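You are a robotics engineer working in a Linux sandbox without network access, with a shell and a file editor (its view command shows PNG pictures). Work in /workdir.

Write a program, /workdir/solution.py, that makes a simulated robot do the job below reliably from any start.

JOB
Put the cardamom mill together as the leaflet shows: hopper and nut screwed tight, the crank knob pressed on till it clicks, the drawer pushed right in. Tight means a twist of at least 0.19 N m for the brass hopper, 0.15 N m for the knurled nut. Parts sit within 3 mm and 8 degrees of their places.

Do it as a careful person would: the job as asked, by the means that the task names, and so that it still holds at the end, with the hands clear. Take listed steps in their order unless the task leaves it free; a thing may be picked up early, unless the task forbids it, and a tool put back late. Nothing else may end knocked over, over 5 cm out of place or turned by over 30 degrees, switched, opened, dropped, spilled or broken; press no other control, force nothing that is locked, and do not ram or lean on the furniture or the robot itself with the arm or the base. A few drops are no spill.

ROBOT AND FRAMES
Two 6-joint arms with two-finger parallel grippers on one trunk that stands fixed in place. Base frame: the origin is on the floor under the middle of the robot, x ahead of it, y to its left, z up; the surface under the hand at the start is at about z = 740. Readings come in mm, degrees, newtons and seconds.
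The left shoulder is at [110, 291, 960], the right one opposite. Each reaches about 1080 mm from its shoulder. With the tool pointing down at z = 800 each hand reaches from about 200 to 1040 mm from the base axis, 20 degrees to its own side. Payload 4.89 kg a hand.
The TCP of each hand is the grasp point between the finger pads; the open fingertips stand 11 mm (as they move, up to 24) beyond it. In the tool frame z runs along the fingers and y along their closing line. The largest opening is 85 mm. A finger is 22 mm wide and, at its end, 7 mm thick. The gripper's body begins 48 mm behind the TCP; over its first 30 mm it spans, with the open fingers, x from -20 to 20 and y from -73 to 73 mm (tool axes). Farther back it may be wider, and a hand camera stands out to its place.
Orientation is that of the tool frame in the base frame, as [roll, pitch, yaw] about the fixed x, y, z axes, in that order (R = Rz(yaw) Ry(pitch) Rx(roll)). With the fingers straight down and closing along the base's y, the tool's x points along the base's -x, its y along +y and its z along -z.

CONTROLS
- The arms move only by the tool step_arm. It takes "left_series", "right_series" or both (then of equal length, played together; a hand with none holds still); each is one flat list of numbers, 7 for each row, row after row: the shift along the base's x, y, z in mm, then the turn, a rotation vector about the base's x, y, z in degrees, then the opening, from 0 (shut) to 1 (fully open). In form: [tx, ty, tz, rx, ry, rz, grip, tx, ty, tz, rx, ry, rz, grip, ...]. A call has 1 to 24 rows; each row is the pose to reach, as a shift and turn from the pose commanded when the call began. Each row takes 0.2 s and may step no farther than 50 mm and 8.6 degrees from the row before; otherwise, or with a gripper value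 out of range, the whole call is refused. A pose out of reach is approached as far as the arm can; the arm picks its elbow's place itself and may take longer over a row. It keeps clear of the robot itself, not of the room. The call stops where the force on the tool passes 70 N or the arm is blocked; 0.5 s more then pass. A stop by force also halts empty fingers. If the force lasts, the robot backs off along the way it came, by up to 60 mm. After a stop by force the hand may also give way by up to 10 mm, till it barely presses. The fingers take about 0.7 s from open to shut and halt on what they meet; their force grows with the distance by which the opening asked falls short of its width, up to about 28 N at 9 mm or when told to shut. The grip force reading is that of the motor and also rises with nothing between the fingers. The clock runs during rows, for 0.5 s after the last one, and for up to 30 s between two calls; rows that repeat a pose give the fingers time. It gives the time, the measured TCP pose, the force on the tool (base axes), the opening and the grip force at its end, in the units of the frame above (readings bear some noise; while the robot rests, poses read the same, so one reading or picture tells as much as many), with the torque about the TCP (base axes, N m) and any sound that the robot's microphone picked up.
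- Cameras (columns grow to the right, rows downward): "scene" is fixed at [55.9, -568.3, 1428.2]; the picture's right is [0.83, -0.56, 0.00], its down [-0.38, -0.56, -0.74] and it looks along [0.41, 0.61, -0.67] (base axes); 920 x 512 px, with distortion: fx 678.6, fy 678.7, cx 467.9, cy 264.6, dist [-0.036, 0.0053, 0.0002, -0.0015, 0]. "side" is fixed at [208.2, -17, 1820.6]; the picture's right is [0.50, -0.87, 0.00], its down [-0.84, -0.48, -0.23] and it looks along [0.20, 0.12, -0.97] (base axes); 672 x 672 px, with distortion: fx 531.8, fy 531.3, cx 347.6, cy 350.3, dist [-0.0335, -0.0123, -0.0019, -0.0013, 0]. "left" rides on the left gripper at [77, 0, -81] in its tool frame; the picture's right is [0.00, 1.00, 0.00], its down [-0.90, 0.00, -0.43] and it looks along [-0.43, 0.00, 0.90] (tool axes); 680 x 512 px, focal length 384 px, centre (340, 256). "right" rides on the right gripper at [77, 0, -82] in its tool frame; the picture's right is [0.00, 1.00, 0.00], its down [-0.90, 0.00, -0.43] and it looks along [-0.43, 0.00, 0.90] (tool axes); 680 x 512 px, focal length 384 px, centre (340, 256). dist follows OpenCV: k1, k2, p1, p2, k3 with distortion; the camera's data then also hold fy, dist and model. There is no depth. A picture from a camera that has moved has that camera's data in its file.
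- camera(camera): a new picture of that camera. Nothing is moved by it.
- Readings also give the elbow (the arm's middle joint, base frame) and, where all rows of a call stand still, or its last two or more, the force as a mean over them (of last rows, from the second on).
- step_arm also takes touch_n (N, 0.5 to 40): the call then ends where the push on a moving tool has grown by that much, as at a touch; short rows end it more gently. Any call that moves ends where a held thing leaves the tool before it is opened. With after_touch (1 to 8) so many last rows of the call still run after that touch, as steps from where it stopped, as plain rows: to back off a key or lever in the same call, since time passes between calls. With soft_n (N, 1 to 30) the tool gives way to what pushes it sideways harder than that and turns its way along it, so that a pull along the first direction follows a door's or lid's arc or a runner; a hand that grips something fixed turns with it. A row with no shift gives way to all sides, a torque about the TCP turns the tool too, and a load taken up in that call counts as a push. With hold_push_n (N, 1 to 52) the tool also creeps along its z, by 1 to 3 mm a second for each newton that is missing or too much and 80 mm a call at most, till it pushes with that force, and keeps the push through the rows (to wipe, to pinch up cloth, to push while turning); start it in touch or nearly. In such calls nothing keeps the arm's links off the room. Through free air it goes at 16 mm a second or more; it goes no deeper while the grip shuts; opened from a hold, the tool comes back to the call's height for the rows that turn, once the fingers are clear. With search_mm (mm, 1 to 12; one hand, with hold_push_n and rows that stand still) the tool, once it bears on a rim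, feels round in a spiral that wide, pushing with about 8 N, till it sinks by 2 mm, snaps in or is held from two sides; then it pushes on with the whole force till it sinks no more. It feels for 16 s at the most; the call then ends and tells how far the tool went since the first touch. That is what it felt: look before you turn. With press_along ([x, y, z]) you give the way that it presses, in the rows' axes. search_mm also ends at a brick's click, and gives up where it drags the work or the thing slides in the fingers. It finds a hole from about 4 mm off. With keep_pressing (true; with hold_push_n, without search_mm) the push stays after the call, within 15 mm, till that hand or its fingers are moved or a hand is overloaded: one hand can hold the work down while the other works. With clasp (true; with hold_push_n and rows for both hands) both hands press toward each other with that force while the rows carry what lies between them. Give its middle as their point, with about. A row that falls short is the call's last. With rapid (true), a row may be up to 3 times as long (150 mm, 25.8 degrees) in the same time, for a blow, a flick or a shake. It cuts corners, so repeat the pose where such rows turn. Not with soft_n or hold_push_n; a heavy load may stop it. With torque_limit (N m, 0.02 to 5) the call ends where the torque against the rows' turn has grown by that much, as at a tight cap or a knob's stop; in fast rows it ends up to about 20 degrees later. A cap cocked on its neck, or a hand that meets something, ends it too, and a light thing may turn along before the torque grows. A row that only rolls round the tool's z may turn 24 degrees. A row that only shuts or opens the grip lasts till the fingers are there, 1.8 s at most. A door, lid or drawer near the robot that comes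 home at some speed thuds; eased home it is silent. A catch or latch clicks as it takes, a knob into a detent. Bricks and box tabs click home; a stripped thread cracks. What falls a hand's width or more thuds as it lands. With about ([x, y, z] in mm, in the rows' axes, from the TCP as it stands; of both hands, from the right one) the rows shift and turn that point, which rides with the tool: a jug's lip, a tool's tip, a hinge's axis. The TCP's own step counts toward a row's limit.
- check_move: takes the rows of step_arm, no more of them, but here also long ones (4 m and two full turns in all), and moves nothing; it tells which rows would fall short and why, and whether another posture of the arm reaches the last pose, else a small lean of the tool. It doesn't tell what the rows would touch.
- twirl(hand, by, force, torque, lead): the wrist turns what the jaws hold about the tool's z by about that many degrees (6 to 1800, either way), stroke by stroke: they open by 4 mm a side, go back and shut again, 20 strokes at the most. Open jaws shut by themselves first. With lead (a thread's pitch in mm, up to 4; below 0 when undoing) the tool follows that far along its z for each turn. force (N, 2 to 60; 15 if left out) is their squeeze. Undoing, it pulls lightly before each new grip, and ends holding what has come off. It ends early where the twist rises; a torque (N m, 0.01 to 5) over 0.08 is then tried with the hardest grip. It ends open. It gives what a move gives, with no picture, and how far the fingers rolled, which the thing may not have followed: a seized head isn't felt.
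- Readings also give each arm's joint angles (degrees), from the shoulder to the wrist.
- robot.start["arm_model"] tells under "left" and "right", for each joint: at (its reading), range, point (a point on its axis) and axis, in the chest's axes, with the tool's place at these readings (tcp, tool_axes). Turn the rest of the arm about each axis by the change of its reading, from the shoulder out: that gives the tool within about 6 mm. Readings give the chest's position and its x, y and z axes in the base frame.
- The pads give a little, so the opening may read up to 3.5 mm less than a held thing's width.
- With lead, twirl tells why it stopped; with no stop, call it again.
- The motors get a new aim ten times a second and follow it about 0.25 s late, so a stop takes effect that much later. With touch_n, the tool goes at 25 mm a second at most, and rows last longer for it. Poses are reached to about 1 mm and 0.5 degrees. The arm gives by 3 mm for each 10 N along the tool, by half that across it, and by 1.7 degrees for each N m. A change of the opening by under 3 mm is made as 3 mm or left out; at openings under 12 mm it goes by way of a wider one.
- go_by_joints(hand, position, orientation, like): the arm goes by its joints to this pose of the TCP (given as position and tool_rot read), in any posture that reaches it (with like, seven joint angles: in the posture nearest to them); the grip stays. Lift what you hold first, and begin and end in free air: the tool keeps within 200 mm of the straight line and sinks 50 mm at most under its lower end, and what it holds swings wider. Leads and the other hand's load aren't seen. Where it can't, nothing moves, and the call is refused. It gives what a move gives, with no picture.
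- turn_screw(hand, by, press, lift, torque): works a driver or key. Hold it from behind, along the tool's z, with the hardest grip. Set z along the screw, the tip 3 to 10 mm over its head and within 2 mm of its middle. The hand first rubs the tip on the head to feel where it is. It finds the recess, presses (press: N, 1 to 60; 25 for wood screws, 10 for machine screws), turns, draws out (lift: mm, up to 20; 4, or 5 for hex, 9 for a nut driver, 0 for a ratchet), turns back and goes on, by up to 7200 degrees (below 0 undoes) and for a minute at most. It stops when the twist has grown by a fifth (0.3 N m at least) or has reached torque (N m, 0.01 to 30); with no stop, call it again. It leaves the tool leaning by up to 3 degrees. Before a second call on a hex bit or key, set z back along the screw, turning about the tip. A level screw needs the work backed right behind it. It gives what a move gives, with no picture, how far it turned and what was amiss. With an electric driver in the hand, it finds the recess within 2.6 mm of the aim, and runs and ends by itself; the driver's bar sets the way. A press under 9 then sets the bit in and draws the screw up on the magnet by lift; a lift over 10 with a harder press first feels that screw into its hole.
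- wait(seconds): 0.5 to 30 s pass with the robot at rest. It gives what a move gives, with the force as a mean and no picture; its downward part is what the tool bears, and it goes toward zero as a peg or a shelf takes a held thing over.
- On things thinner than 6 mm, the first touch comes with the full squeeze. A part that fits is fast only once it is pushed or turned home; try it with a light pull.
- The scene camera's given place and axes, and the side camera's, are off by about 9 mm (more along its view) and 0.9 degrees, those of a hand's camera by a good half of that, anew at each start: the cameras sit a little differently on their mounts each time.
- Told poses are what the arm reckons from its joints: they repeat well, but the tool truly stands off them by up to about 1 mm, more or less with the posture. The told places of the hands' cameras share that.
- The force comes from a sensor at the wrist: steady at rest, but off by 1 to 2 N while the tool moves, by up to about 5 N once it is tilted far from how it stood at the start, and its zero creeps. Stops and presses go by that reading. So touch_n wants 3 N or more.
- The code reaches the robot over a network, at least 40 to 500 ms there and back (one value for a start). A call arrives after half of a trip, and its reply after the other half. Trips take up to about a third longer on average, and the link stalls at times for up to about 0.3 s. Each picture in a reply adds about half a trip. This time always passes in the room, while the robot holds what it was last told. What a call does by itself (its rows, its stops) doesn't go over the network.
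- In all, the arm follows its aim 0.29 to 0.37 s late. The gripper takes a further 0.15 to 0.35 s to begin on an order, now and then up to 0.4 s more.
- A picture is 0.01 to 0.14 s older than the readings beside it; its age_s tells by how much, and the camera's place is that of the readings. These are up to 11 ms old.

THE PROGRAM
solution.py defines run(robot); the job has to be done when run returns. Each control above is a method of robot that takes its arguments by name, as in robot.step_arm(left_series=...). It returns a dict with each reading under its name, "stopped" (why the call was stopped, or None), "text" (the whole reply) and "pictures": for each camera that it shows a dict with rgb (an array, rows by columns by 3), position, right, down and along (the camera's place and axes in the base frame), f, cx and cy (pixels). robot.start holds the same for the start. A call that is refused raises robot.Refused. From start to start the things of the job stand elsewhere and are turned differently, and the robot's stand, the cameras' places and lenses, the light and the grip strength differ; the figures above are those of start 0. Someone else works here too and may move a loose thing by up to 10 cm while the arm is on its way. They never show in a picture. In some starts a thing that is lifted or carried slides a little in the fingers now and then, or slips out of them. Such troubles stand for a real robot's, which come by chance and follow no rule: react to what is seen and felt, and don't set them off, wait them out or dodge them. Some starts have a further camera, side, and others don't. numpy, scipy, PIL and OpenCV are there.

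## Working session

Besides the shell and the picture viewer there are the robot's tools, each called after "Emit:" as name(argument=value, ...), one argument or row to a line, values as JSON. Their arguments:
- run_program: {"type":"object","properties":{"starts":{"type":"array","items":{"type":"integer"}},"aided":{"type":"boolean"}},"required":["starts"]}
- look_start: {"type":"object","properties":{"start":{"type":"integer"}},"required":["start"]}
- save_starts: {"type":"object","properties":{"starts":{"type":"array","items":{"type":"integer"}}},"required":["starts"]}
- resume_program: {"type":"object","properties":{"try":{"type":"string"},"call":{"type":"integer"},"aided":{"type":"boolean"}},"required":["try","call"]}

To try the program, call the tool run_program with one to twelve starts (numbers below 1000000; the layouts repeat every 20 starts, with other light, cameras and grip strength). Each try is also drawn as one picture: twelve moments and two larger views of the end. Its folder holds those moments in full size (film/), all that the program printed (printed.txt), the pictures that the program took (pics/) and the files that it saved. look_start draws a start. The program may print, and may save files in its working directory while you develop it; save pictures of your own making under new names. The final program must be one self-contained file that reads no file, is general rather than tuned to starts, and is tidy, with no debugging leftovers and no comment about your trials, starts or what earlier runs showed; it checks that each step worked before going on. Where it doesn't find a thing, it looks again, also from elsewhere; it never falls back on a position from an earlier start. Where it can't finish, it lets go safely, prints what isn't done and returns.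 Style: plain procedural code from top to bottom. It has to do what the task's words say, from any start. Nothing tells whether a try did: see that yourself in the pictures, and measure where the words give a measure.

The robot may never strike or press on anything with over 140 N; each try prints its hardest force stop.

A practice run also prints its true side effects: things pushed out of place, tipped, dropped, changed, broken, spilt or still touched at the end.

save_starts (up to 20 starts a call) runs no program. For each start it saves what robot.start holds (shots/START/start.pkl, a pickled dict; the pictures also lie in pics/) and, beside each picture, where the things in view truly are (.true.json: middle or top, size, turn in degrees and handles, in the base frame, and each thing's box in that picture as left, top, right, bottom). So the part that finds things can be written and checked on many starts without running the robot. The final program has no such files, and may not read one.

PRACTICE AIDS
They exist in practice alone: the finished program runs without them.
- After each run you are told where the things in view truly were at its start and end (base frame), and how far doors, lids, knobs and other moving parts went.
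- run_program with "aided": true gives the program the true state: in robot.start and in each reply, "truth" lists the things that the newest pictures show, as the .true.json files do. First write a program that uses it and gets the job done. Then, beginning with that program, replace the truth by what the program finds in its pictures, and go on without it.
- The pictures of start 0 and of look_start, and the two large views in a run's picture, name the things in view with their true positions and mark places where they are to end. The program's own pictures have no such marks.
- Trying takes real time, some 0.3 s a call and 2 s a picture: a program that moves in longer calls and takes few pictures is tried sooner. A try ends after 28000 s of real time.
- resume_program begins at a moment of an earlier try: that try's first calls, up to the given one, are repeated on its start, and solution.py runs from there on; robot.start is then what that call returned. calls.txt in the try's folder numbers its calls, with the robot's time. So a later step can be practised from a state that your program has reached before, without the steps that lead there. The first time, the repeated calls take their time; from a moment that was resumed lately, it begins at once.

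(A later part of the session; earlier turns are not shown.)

View /workdir/v/a.png

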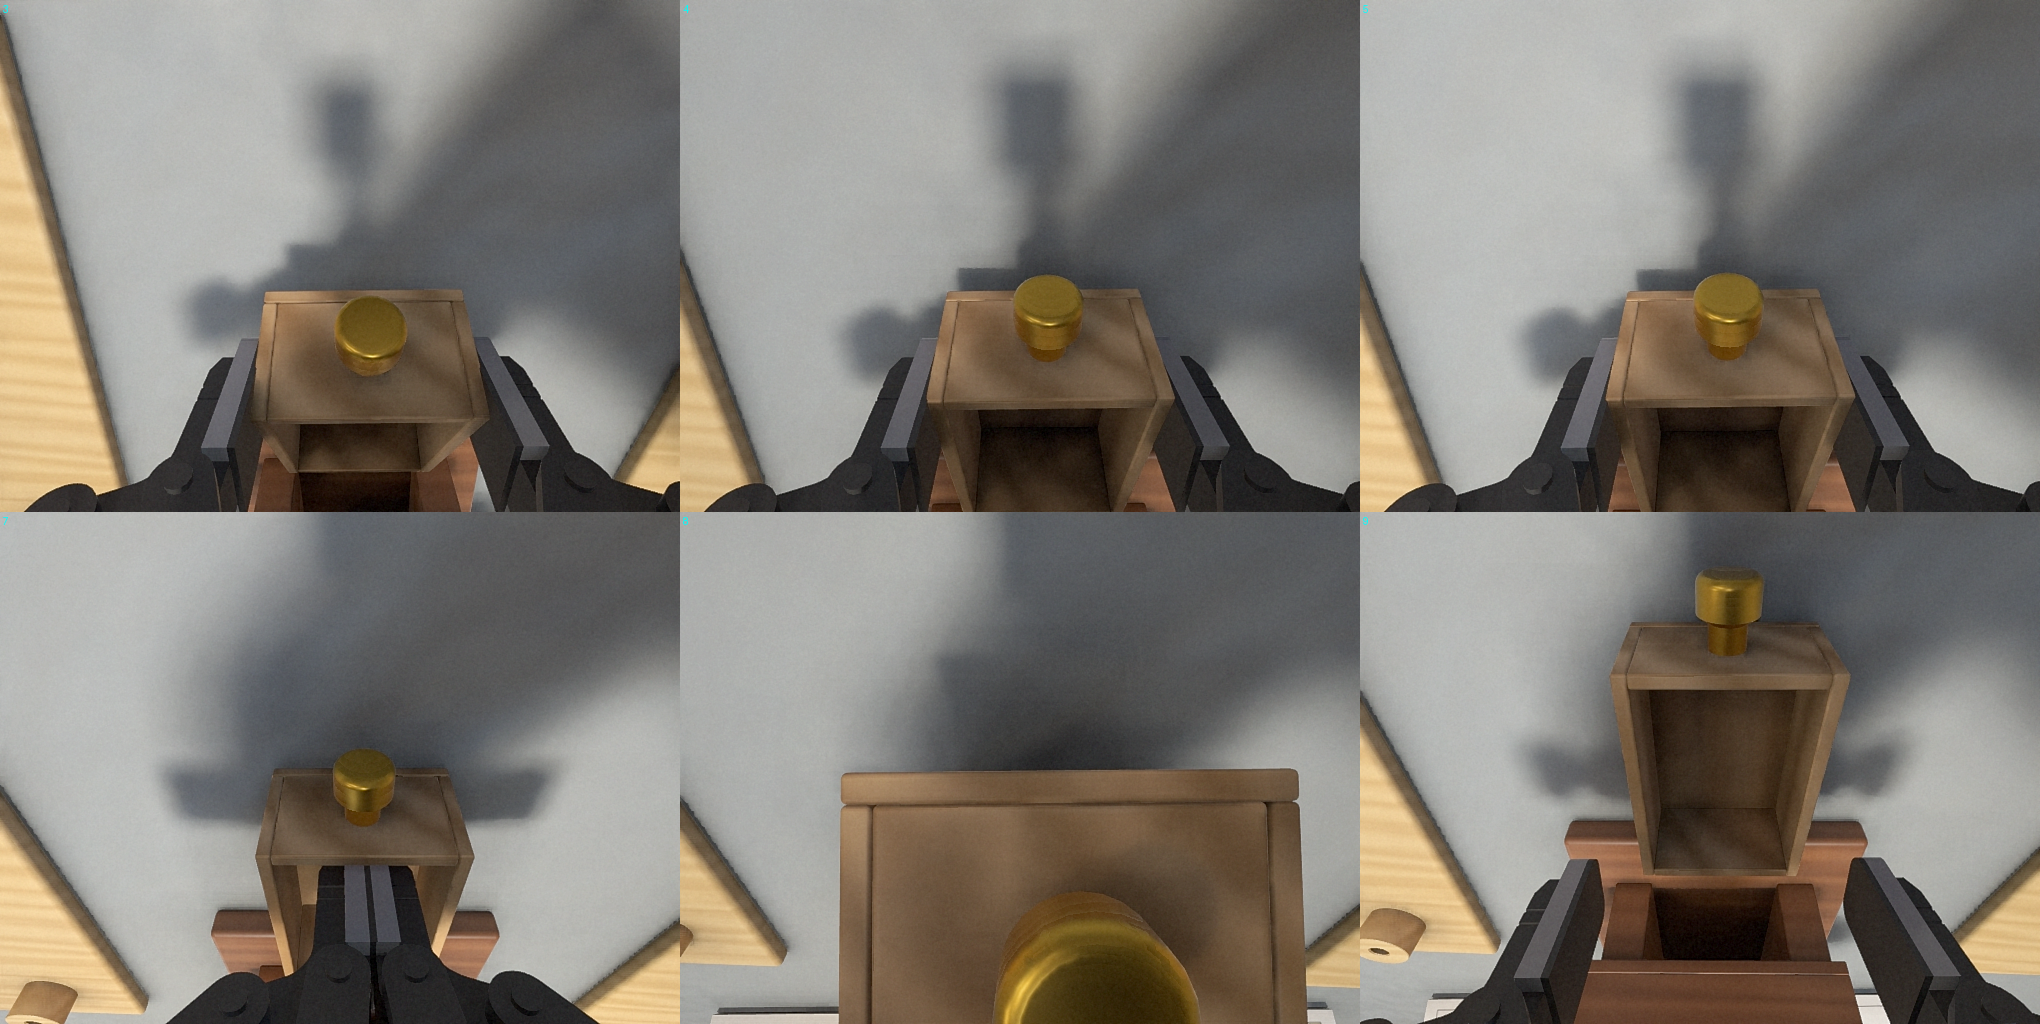

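```bash
cd /workdir && ls && wc -l src/*.py *.py
```

```text
build.py
cal.py
ck_cone.pkl
ck_crank.pkl
ck_crank_down.pkl
ck_drawer.pkl
ck_drawer2.pkl
ck_fork.pkl
ck_hopper_on.pkl
ck_knob.pkl
ck_lid.pkl
ck_nut.pkl
ck_nut_on.pkl
ck_ring.pkl
ck_shaft.pkl
dev.py
devhooks.py
dims.py
geo.py
lib0.py
m0.py
mont.py
mount0.pkl
o0.txt
pics
runs
shots
solution.py
src
start0
t1.py
tru.py
v
x0.py
x1.py
x10.py
x11.py
x12.py
x13.py
x2.py
x3.py
x4.py
x5.py
x6.py
x7.py
x8.py
x9.py
   61 src/a_geom.py
  119 src/b_shape.py
   27 src/c_models.py
  114 src/d_fit.py
  100 src/e_arm.py
   58 src/f_cal.py
    5 build.py
   53 cal.py
   57 dev.py
   18 devhooks.py
   44 dims.py
   28 geo.py
   37 lib0.py
   64 m0.py
   15 mont.py
  598 solution.py
   23 t1.py
   16 tru.py
   60 x0.py
   20 x1.py
   12 x10.py
   29 x11.py
   27 x12.py
   24 x13.py
   28 x2.py
   18 x3.py
    9 x4.py
   46 x5.py
   12 x6.py
    9 x7.py
   27 x8.py
   34 x9.py
 1792 total
```

```bash
cd /workdir && cat src/a_geom.py src/b_shape.py src/c_models.py
```

```text
# ---------------------------------------------------------------- geometry

X, Y, Z = np.eye(3)
DOWN = np.diag([-1.0, 1.0, -1.0])


def rot(vector):
    return Rotation.from_rotvec(vector, degrees=True).as_matrix()


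def rotvec(R):
    return Rotation.from_matrix(R).as_rotvec(degrees=True)


def norm(v):
    return np.linalg.norm(v, axis=-1)


def unit(v):
    v = np.asarray(v, float)
    return v / np.maximum(norm(v), 1e-9)[..., None]


def frame(p=(0, 0, 0), R=np.eye(3)):
    T = np.eye(4)
    T[:3, :3], T[:3, 3] = R, p
    return T


def shift(x=0.0, y=0.0, z=0.0):
    return frame([x, y, z])


def turn(axis, degrees):
    return frame(R=rot(axis * degrees))


def inv(T):
    return frame(-T[:3, :3].T @ T[:3, 3], T[:3, :3].T)


def apply(T, points):
    return np.asarray(points) @ T[:3, :3].T + T[:3, 3]


def swing(a, b):
    """The shortest rotation vector that takes direction a to direction b."""
    c = np.cross(a, b)
    return unit(c) * np.degrees(np.arctan2(norm(c), a @ b))


def heading(v):
    return float(np.degrees(np.arctan2(v[1], v[0])))


def wrap(degrees, period=360.0):
    return (degrees + period / 2) % period - period / 2


def tilt(T):
    return float(np.degrees(np.arccos(np.clip(T[2, 2], -1, 1))))
# ---------------------------------------------------------------- shapes

def lathe(profile, place=np.eye(4)):
    """A solid of revolution from a closed, anticlockwise (radius, height) outline."""
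    profile = np.array(profile, float)
    low = profile[:, 1].min() - 1
    cells = np.round((profile - [0, low]) * 10).astype(np.int32)
    section = np.zeros((cells[:, 1].max() + 11, cells[:, 0].max() + 11), np.uint8)
    cv2.fillPoly(section, [cells], 1)
    both = np.hstack([section[:, ::-1], section])
    depth = cv2.distanceTransform(both, cv2.DIST_L2, 3) - cv2.distanceTransform(1 - both, cv2.DIST_L2, 3)
    return dict(profile=profile, low=low, depth=depth[:, section.shape[1]:] / 10, place=place, hole=False)


def prism(outline, low, high, hole=False):
    """An upright solid, or a hole, from a convex, anticlockwise (x, y) outline."""
    return dict(outline=np.array(outline, float), low=low, high=high, hole=hole)


def box(x0, x1, y0, y1, z0, z1, hole=False):
    return prism([(x0, y0), (x1, y0), (x1, y1), (x0, y1)], z0, z1, hole)


def hexagon(flats, low, high, hole=False):
    angles = np.radians(np.arange(30, 390, 60))
    return prism(np.c_[np.cos(angles), np.sin(angles)] * flats / np.sqrt(3), low, high, hole)


def depth_in(solids, points):
    """About how far each point lies inside the solids; below 0 outside."""
    total = np.full(len(points), -9.0)
    for s in solids:
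        if "profile" in s:
            p = apply(inv(s["place"]), points)
            rows, columns = s["depth"].shape
            i = np.clip(np.round((p[:, 2] - s["low"]) * 10), 0, rows - 1).astype(int)
            j = np.clip(np.round(np.hypot(p[:, 0], p[:, 1]) * 10), 0, columns - 1).astype(int)
            d = s["depth"][i, j]
        else:
            inward = unit(np.roll(s["outline"], -1, 0) - s["outline"]) @ [[0, 1], [-1, 0]]
            d = (inward @ points[:, :2].T - (inward * s["outline"]).sum(1)[:, None]).min(0)
            d = np.minimum(d, np.minimum(points[:, 2] - s["low"], s["high"] - points[:, 2]))
        total = np.minimum(total, -d) if s["hole"] else np.maximum(total, d)
    return total


def stations(a, b, gap):
    n = max(1, round(norm(b - a) / gap))
    return a + (b - a) * ((np.arange(n) + 0.5) / n)[:, None]


def shape(solids, gap=1.5):
    """Points along the sharp edges of the solids, and along their round sides for the outline."""
    curves, sides, rounds = [], [], [np.zeros((0, 12))]
    for s in solids:
        if "profile" in s:
            outline, R = s["profile"], s["place"][:3, :3]
            for before, (r, z), after in zip(np.roll(outline, 1, 0), outline, np.roll(outline, -1, 0)):
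                came, way = unit((r, z) - before), unit(after - (r, z))
                a = np.linspace(0, 2 * np.pi, max(12, int(6.3 * r / gap)), endpoint=False)
                ring = np.c_[np.cos(a), np.sin(a), 0 * a]
                circle = apply(s["place"], ring * r + Z * z), np.cross(Z, ring) @ R.T
                if r > 0 and came @ way < 0.75:
                    curves.append(circle)
                elif r > 0 and came[0] * way[1] > came[1] * way[0]:
                    rounds.append(np.hstack([*circle, *((ring * d[1] - Z * d[0]) @ R.T for d in (came, way))]))
                if way[1] > 0.3:
                    sides += [[*apply(s["place"], Z * h), *R[:, 2], radius, *way]
                              for radius, h in stations(np.array([r, z]), after, gap)]
        else:
            low, high = (np.c_[s["outline"], np.full(len(s["outline"]), z)] for z in (s["low"], s["high"]))
            for a, b in [*zip(low, np.roll(low, 1, 0)), *zip(high, np.roll(high, 1, 0)), *zip(low, high)]:
                points = stations(a, b, gap)
                curves.append((points, np.tile(unit(b - a), (len(points), 1))))
    points, tangents = (np.vstack(part) for part in zip(*curves))
    curve = np.concatenate([[k] * len(c[0]) for k, c in enumerate(curves)])  # DEV
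    u = unit(np.cross(tangents, [0.31, 0.52, 0.79]))
    v = np.cross(tangents, u)
    filled = sum((depth_in(solids, points + 0.7 * (np.cos(a) * u + np.sin(a) * v)) > 0).astype(int)
                 for a in np.linspace(0, 2 * np.pi, 24, endpoint=False))
    sharp = (abs(filled - 12) > 1) & (filled > 2) & (filled < 21)
    rounds = np.vstack(rounds)
    corners = np.vstack([points[sharp], rounds[:, :3]])
    low, high = corners.min(0), corners.max(0)
    return dict(solids=solids, points=points[sharp], tangents=tangents[sharp], sides=np.reshape(sides, (-1, 9)),
                curve=curve[sharp],  # DEV
                rounds=rounds, corners=corners, middle=(low + high) / 2, reach=norm(high - low) / 2)


def outline_points(model, eye):
    """Edge and outline points, with their tangents, for an eye in the model's own frame."""
    centre, axis, (radius, outward, upward) = model["sides"][:, :3], model["sides"][:, 3:6], model["sides"][:, 6:].T
    along = ((eye - centre) * axis).sum(1)
    across = eye - centre - axis * along[:, None]
    cosine = (radius + outward / upward * along) / np.maximum(norm(across), 1e-6)
    ok = abs(cosine) < 0.95
    sine = np.sqrt(1 - np.minimum(cosine ** 2, 1))
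    rounds = model["rounds"]
    rim = ((eye - rounds[:, :3]) * rounds[:, 6:9]).sum(1) * ((eye - rounds[:, :3]) * rounds[:, 9:]).sum(1) < 0
    points, tangents = [model["points"], rounds[rim, :3]], [model["tangents"], rounds[rim, 3:6]]
    for sign in (1, -1):
        out = unit(across) * cosine[:, None] + sign * np.cross(axis, unit(across)) * sine[:, None]
        points.append((centre + out * radius[:, None])[ok])
        tangents.append((out * outward[:, None] + axis * upward[:, None])[ok])
    return np.vstack(points), np.vstack(tangents)


def hidden(model, pose, points, eye):
    """Which points the model, standing at pose, hides from the eye."""
    points, eye = apply(inv(pose), points), apply(inv(pose), eye)
    way = unit(eye - points)
    nearest = ((model["middle"] - points) * way).sum(1)
    near = norm(points + way * nearest[:, None] - model["middle"]) < model["reach"]
    start = np.maximum(nearest - model["reach"], 0.6)[near]
    steps = start[:, None] + np.linspace(0, 1, 36) ** 1.4 * (nearest[near] + model["reach"] - start)[:, None]
    probes = points[near, None] + way[near, None] * steps[..., None]
    result = np.zeros(len(points), bool)
    result[near] = (depth_in(model["solids"], probes.reshape(-1, 3)) > 0.22).reshape(steps.shape).any(1)
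    return result
def tube(inner, outer, low, high, place=np.eye(4)):
    return lathe([(inner, low), (outer, low), (outer, high), (inner, high)], place)


def peg(radius, low, high, place=np.eye(4)):
    return lathe([(0, low), (radius, low), (radius, high - 0.8), (radius - 0.8, high), (0, high)], place)


SHAPES = {
    "cabinet": shape([box(-65, 65, -75, 75, 0, 12), box(-46, 46, -45, 45, 12, 51), box(-50, 50, -50, 50, 51, 76),
                      box(-29, 29, -60, 36, 12, 51, hole=True), tube(20.3, 24.3, 76, 86),
                      box(-26, 26, -4.5, 4.5, 76, 88, hole=True), dict(tube(0, 4.3, 50, 77), hole=True)], 3),
    "shaft": shape([tube(0, 4, 0, 18), hexagon(10, 18, 103.6), box(-3.5, 3.5, -3.5, 3.5, 103.6, 114.6), peg(2.9, 114.6, 129.5)], 1.2),
    "cone burr": shape([lathe([(0, 0), (13.2, 0), (13.2, 3.7), (9.85, 14.7), (9.85, 26), (0, 26)]), hexagon(10.5, -1, 27, hole=True)], 1),
    "ring burr": shape([tube(14.5, 19.4, 0, 22), box(18, 23.8, -3, 3, 0, 22), box(-23.8, -18, -3, 3, 0, 22)]),
    "hopper": shape([lathe([(24.5, 0), (28.9, 0), (28.9, 20), (28.4, 22), (28.4, 58), (25.4, 58), (25.4, 26.2), (16.5, 26.2), (16.5, 22), (24.5, 22)])], 2),
    "bearing ring": shape([lathe([(21, 0), (24.5, 0), (24.5, 6.2), (28.5, 6.2), (28.5, 14), (21, 14)]), tube(6.25, 10, 0, 14),
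                           box(9, 23, -3, 3, 4.5, 14), box(-23, -9, -3, 3, 4.5, 14)], 2),
    "lid": shape([lathe([(6.5, 0), (28.4, 0), (28.4, 10), (7.7, 10), (6.5, 8.8)])], 2),
    "crank": shape([box(-9.9, 9.9, -9.9, 9.9, 0, 11.8), box(9.9, 77.8, -6.7, 6.7, 0.3, 5.7), peg(3.5, 5.7, 23.5, shift(70)),
                    box(-3.7, 3.7, -3.7, 3.7, -1, 13, hole=True)]),
    "washer": shape([tube(3.8, 10.9, 0, 4)], 1),
    "nut": shape([lathe([(3.4, 0), (9, 0), (9, 5), (12.8, 5), (12.8, 15), (4, 15), (3.4, 14.4)])], 1),
    "knob": shape([lathe([(3.5, 0), (11.2, 0), (11.2, 19), (14, 24.3), (14, 29.7), (12.8, 32), (10, 34), (0, 34), (0, 20), (3.5, 20)])], 1.2),
    "drawer": shape([box(-28, 28, -40, 40, 0, 35), box(-24, 24, -36.2, 36.2, 4, 36, hole=True),
                     lathe([(0, 0), (5, 0), (5, 9.2), (7.8, 9.2), (7.8, 18), (0, 18)], shift(0, -40, 20) @ turn(X, 90))], 2.5),
}
```

```bash
cd /workdir && cat src/d_fit.py src/e_arm.py src/f_cal.py
```

```text
# ---------------------------------------------------------------- fitting a shape to pictures

def project(view, points):
    p = apply(inv(view["camera"]), points)
    return p[..., :2] / np.maximum(p[..., 2:], 1.0) * view["f"] + view["centre"]


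def sample(image, pixels):
    pixels = pixels.astype(np.float32)
    return cv2.remap(image, pixels[..., 0], pixels[..., 1], cv2.INTER_CUBIC, borderMode=cv2.BORDER_REPLICATE)


def in_sight(view, points, others=()):
    """Which points lie in the picture and are hidden neither by the fingers nor by the other things."""
    height, width = view["fingers"].shape
    u, v = project(view, points).T
    ok = (u > 4) & (u < width - 5) & (v > 4) & (v < height - 5)
    distance = apply(inv(view["camera"]), points)[:, 2]
    ok[ok] = distance[ok] < view["fingers"][v[ok].astype(int), u[ok].astype(int)]
    for model, pose in others:
        ok[ok] = ~hidden(model, pose, points[ok], view["camera"][:3, 3])
    return ok


def visible_edges(model, pose, view, others=()):
    eye = view["camera"][:3, 3]
    points, tangents = outline_points(model, apply(inv(pose), eye))
    world = apply(pose, points)
    ok = abs((unit(eye - world) * (tangents @ pose[:3, :3].T)).sum(1)) < 0.97
    ok[ok] = in_sight(view, world[ok], [(model, pose), *others])
    view["ids"] = np.r_[model["curve"], np.full(len(points) - len(model["curve"]), -1)][ok]  # DEV
    return points[ok], tangents[ok]


def nearest_edges(view, points, tangents, spread):
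    """For each point: the edge's normal in the picture, the way to the best edge along it, and its clarity."""
    pixels = project(view, points)
    along = unit(project(view, points + 0.1 * tangents) - pixels)
    normal = along @ [[0, 1], [-1, 0]]
    steps = np.arange(-np.ceil(2 * spread + 1), np.ceil(2 * spread + 1) + 0.1, 0.5)
    line = pixels[:, None] + normal[:, None] * steps[:, None]
    strips = [sample(view["image"], line + k * along[:, None]) for k in (-2, -1, 0, 1, 2)]
    mean = sum(strips) / 5
    light = 2 * np.sqrt(np.maximum(mean.mean((1, 2)), 0) + 6)[:, None]
    slope = norm(mean[:, 2:] - mean[:, :-2]) / light
    lengthwise = norm(strips[4] + strips[3] - strips[1] - strips[0])[:, 2:-2] / 6 / light
    left, middle, right = slope[:, :-2], slope[:, 1:-1], slope[:, 2:]
    offset = steps[2:-2] + np.clip(0.25 * (left - right) / np.minimum(left - 2 * middle + right, -1e-9), -0.25, 0.25)
    clarity = middle ** 2 / (middle ** 2 + (2 * lengthwise) ** 2 + view["grain"] ** 2)
    merit = ((middle >= left) & (middle > right)) * clarity * middle ** 0.4 * np.exp(-0.5 * (offset / spread) ** 2)
    best = np.arange(len(points)), merit.argmax(1)
    return normal, offset[best], clarity[best] * (merit[best] > 0)


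def fit(model, pose, views, slack=(5, 5, 5, 10, 10, 10), spreads=(4, 3, 2, 1.5, 1, 1, 0.8, 0.8), others=(), prior=None, pivot=None):
    """Moves the model until its edges lie on those in the views. Slack is how far (mm, degrees) it may
    be from the prior pose. Gives the pose and the share of its visible edges that the views confirm."""
    prior = pose if prior is None else prior
    pivot = model["middle"] if pivot is None else pivot
    stiffness = 1 / np.array(slack, float) ** 2
    score, edges = 0.0, []
    for k, spread in enumerate(spreads):
        if k % 4 == 0:
            edges = [(view, *visible_edges(model, pose, view, others)) for view in views]
            edges = [e for e in edges if len(e[1]) > 5]
        if not edges:
            return pose, 0.0
        middle = apply(pose, pivot)
        rows, misses, clarities = [], [], []
        for view, points, tangents in edges:
            world = apply(pose, points)
            normal, offset, clarity = nearest_edges(view, world, tangents @ pose[:3, :3].T, spread)
            p = apply(inv(view["camera"]), world)
            pull = np.c_[normal, -(normal * p[:, :2]).sum(1) / p[:, 2]] * (view["f"] / p[:, 2:])
            pull = pull @ view["camera"][:3, :3].T
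            rows.append(np.c_[pull, np.radians(np.cross(world - middle, pull))])
            misses.append(offset)
            clarities.append(clarity)
        J, miss, clarity = np.vstack(rows), np.concatenate(misses), np.concatenate(clarities)
        drift = np.r_[middle - apply(prior, pivot), rotvec(pose[:3, :3] @ prior[:3, :3].T)]
        step = np.zeros(6)
        for _ in range(3):
            weight = clarity / (1 + ((miss - J @ step) / spread) ** 2) ** 2 / (spread ** 2 + 1)
            step = np.linalg.solve(J.T @ (J * weight[:, None]) + np.diag(stiffness + 1e-3),
                                   J.T @ (weight * miss) - stiffness * drift)
        pose = frame(middle + step[:3], rot(step[3:])) @ frame(-middle) @ pose
        score = float(np.mean(clarity * np.exp(-0.5 * ((miss - J @ step) / 0.7) ** 2)))
    return pose, score


def finger_reach(opening):
    """How far the fingertips stand beyond the TCP at this opening."""
    return float(np.interp(opening, [0, 20, 40, 60, 72, 85], [24, 23.6, 22, 18.6, 15.6, 11]))


def finger_depths(mount, f, centre, size, opening):
    """For each pixel of a hand's camera, the depth beyond which the fingers hide things."""
    depths = np.full(size, 1e4, np.float32)
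    view = dict(camera=mount, f=f, centre=centre)
    tip, gap = finger_reach(opening), opening / 2
    for sign in (1, -1):
        for y0, y1, z0, z1, half in ((-0.5, 9, tip - 39, tip + 0.7, 11.7), (6, 15, tip - 39, tip - 6, 9),
                                     (2, 34, tip - 62, tip - 34, 15)):
            corners = [(x, sign * (gap + y), z) for x in (-half, half) for y in (y0, y1) for z in (z0, z1)]
            cv2.fillConvexPoly(depths, cv2.convexHull(np.round(project(view, corners)).astype(np.int32)), 0.0)
    return depths


def make_view(picture, tool_pose, mount, opening):
    image = cv2.GaussianBlur(picture["rgb"].astype(np.float32), (0, 0), 0.6)
    centre = np.array([picture["cx"], picture["cy"]]) - 0.5
    return dict(rgb=picture["rgb"], image=image, f=picture["f"], centre=centre, tool=tool_pose, camera=tool_pose @ mount,
                grain=2.5 * float(np.median(norm(np.diff(np.sqrt(image[::3] + 6), axis=1)))),
                fingers=finger_depths(mount, picture["f"], centre, image.shape[:2], opening))
# ---------------------------------------------------------------- the arms

HANDS = ("right", "left")
SIDE = {"left": 1, "right": -1}
state = dict(now={}, aim={}, grip={}, mount={}, held={})


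class Trouble(Exception):
    """A step did not work out."""


def call(control, **arguments):
    reply = getattr(state["robot"], control)(**arguments)
    state["now"].update(reply)
    return reply


def tool(hand):
    now = state["now"]
    return frame(now[hand + "_position"], Rotation.from_euler("xyz", now[hand + "_tool_rot"], degrees=True).as_matrix())


def opening(hand):
    return float(state["now"][hand + "_opening"])


def force(hand):
    return np.array(state["now"][hand + "_contact_force"], float)


def pointing(p, yaw=0.0, lean=0.0):
    """A tool pose with the fingers down; a lean above 0 takes the camera up and over the TCP."""
    return frame(p, rot(Z * yaw) @ rot(Y * lean) @ DOWN)


def arm_heading(hand, p):
    """The tool yaw that leaves the wrist in the middle of its range."""
    way = p - [60, 420 * SIDE[hand], 0]
    return heading(way) + SIDE[hand] * np.degrees(np.arcsin(min(1, 127 / norm(way[:2]))))


def to_numbers(hand, pose):
    """A tool pose as place, swing from the vertical and yaw: straight lines in these keep the wrist in range."""
    swung = swing(-Z, pose[:3, 2])
    middle = arm_heading(hand, pose[:3, 3])
    return np.r_[pose[:3, 3], swung[:2], middle + wrap(heading(rot(-swung) @ pose[:3, 1]) - 90 - middle)]


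def to_pose(numbers):
    return frame(numbers[:3], rot([numbers[3], numbers[4], 0]) @ rot(Z * numbers[5]) @ DOWN)


def path(hand, start, goals, step=46.0, degrees=8.0):
    poses, a = [], to_numbers(hand, start)
    for goal in goals:
        b = to_numbers(hand, goal)
        n = int(max(1, np.ceil(norm((b - a)[:3]) / step), np.ceil(norm((b - a)[3:]) / degrees)))
        poses += [to_pose(a + (b - a) * k / n) for k in range(1, n + 1)]
        a = b
    return poses


def series(hand, poses):
    aim = state["aim"][hand]
    rows = [[*(p[:3, 3] - aim[:3, 3]), *rotvec(p[:3, :3] @ aim[:3, :3].T), state["grip"][hand] / 85] for p in poses]
    return {hand + "_series": [float(number) for row in rows for number in row]}


def play(hand, poses, **options):
    """Runs through the poses; gives the last reply. The commanded pose is kept track of in state["aim"]."""
    for first in range(0, len(poses), 20):
        part = poses[first:first + 20]
        reply = call("step_arm", **series(hand, part), **options)
        state["aim"][hand] = part[-1].copy()
        if reply["stopped"] or "out of reach" in reply["text"] or options.get("hold_push_n") or options.get("soft_n"):
            state["aim"][hand] = tool(hand)
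            break
    return reply


def move(hand, *goals, step=46.0, degrees=8.0, settle=2, **options):
    poses = path(hand, state["aim"][hand], goals, step, degrees)
    reply = play(hand, poses + poses[-1:] * settle, **options)
    if settle and norm(force(hand)) < 4:
        lag = tool(hand)[:3, 3] - state["aim"][hand][:3, 3]
        state["aim"][hand][:3, 3] += lag * (1.0 if norm(lag) > 1.5 else 0.3)
    return reply


def set_grip(hand, width):
    state["grip"][hand] = float(np.clip(width, 0, 85))
    play(hand, [state["aim"][hand]])
    return opening(hand)


def look(hand):
    picture = state["robot"].camera(camera=hand)["pictures"][hand]
    view = make_view(picture, tool(hand), state["mount"][hand], opening(hand))
    return dev_saw(hand, picture, view)  # DEV
    return view
# ---------------------------------------------------------------- how the hand cameras truly sit

NOMINAL_MOUNT = frame([76.8, 0, -81.25], rot(Y * -25.5) @ rot(Z * 90))


def features(view):
    grey = cv2.createCLAHE(2.0, (4, 4)).apply(cv2.cvtColor(view["rgb"], cv2.COLOR_RGB2GRAY))
    finder = cv2.SIFT_create(1200, contrastThreshold=0.02, enable_precise_upscale=True)
    spots, looks = finder.detectAndCompute(grey, (view["fingers"] > 0).astype(np.uint8))
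    pixels = np.array([spot.pt for spot in spots])
    return unit(np.c_[(pixels - view["centre"]) / view["f"], np.ones(len(pixels))]), np.sqrt(looks / looks.sum(1, keepdims=True))


def matched_rays(views):
    found, matches = [features(view) for view in views], []
    for i, (rays_a, looks_a) in enumerate(found):
        for j, (rays_b, looks_b) in enumerate(found[:i]):
            alike = looks_a @ looks_b.T
            mate, best, index = alike.argmax(1), alike.max(1), np.arange(len(alike))
            mutual = alike.argmax(0)[mate] == index
            alike[index, mate] = 0
            ok = mutual & (1 - best < 0.7 * (1 - alike.max(1)))
            matches.append(np.c_[np.tile([i, j], (ok.sum(), 1)), rays_a[ok], rays_b[mate[ok]]])
    return np.vstack(matches)


def cross_rays(cameras, matches):
    """By how many pixels each pair of rays misses, and the point where they come closest."""
    first, second = cameras[matches[:, 0].astype(int)], cameras[matches[:, 1].astype(int)]
    a = np.einsum("nij,nj->ni", first[:, :3, :3], matches[:, 2:5])
    b = np.einsum("nij,nj->ni", second[:, :3, :3], matches[:, 5:])
    between, normal = second[:, :3, 3] - first[:, :3, 3], np.cross(a, b)
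    size = norm(normal) + 1e-6
    far_a, far_b = ((np.cross(between, ray) * normal).sum(1) / size ** 2 for ray in (b, a))
    return 384 * (between * normal).sum(1) / size / np.hypot(far_a, far_b), first[:, :3, 3] + a * far_a[:, None], size


def calibrate(views):
    """The camera's place on the hand that makes the rays of all views meet, and the points where they do."""
    def nudge(x):
        return frame(x[:3], rot(x[3:6]))

    def cameras(x):
        tools = [view["tool"] @ nudge(x[6 * k + 6:]) for k, view in enumerate(views)]
        return np.array(tools) @ NOMINAL_MOUNT @ nudge(x)

    x = np.zeros(6 + 6 * len(views))
    stiffness = 1 / np.r_[[7] * 3, [0.5] * 3, ([0.2] * 3 + [0.04] * 3) * len(views)] ** 2
    matches = matched_rays(views)
    miss, points, _ = cross_rays(cameras(x), matches)
    matches = matches[(abs(miss) < 30) & (points[:, 2] > 650) & (points[:, 2] < 1040)]
    for spread in (10, 5, 2.5, 1.2, 0.6, 0.5, 0.4):
        miss = cross_rays(cameras(x), matches)[0]
        J = np.array([cross_rays(cameras(x + 1e-4 * d), matches)[0] - miss for d in np.eye(len(x))]).T / 1e-4
        weight = 1 / (1 + (miss / spread) ** 2) ** 2 / (3 * spread ** 2)
        x -= np.linalg.solve(J.T @ (J * weight[:, None]) + np.diag(stiffness), J.T @ (weight * miss) + stiffness * x)
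    miss, points, angle = cross_rays(cameras(x), matches)
    return NOMINAL_MOUNT @ nudge(x), points[(abs(miss) < 0.8) & (angle > 0.15)]
```

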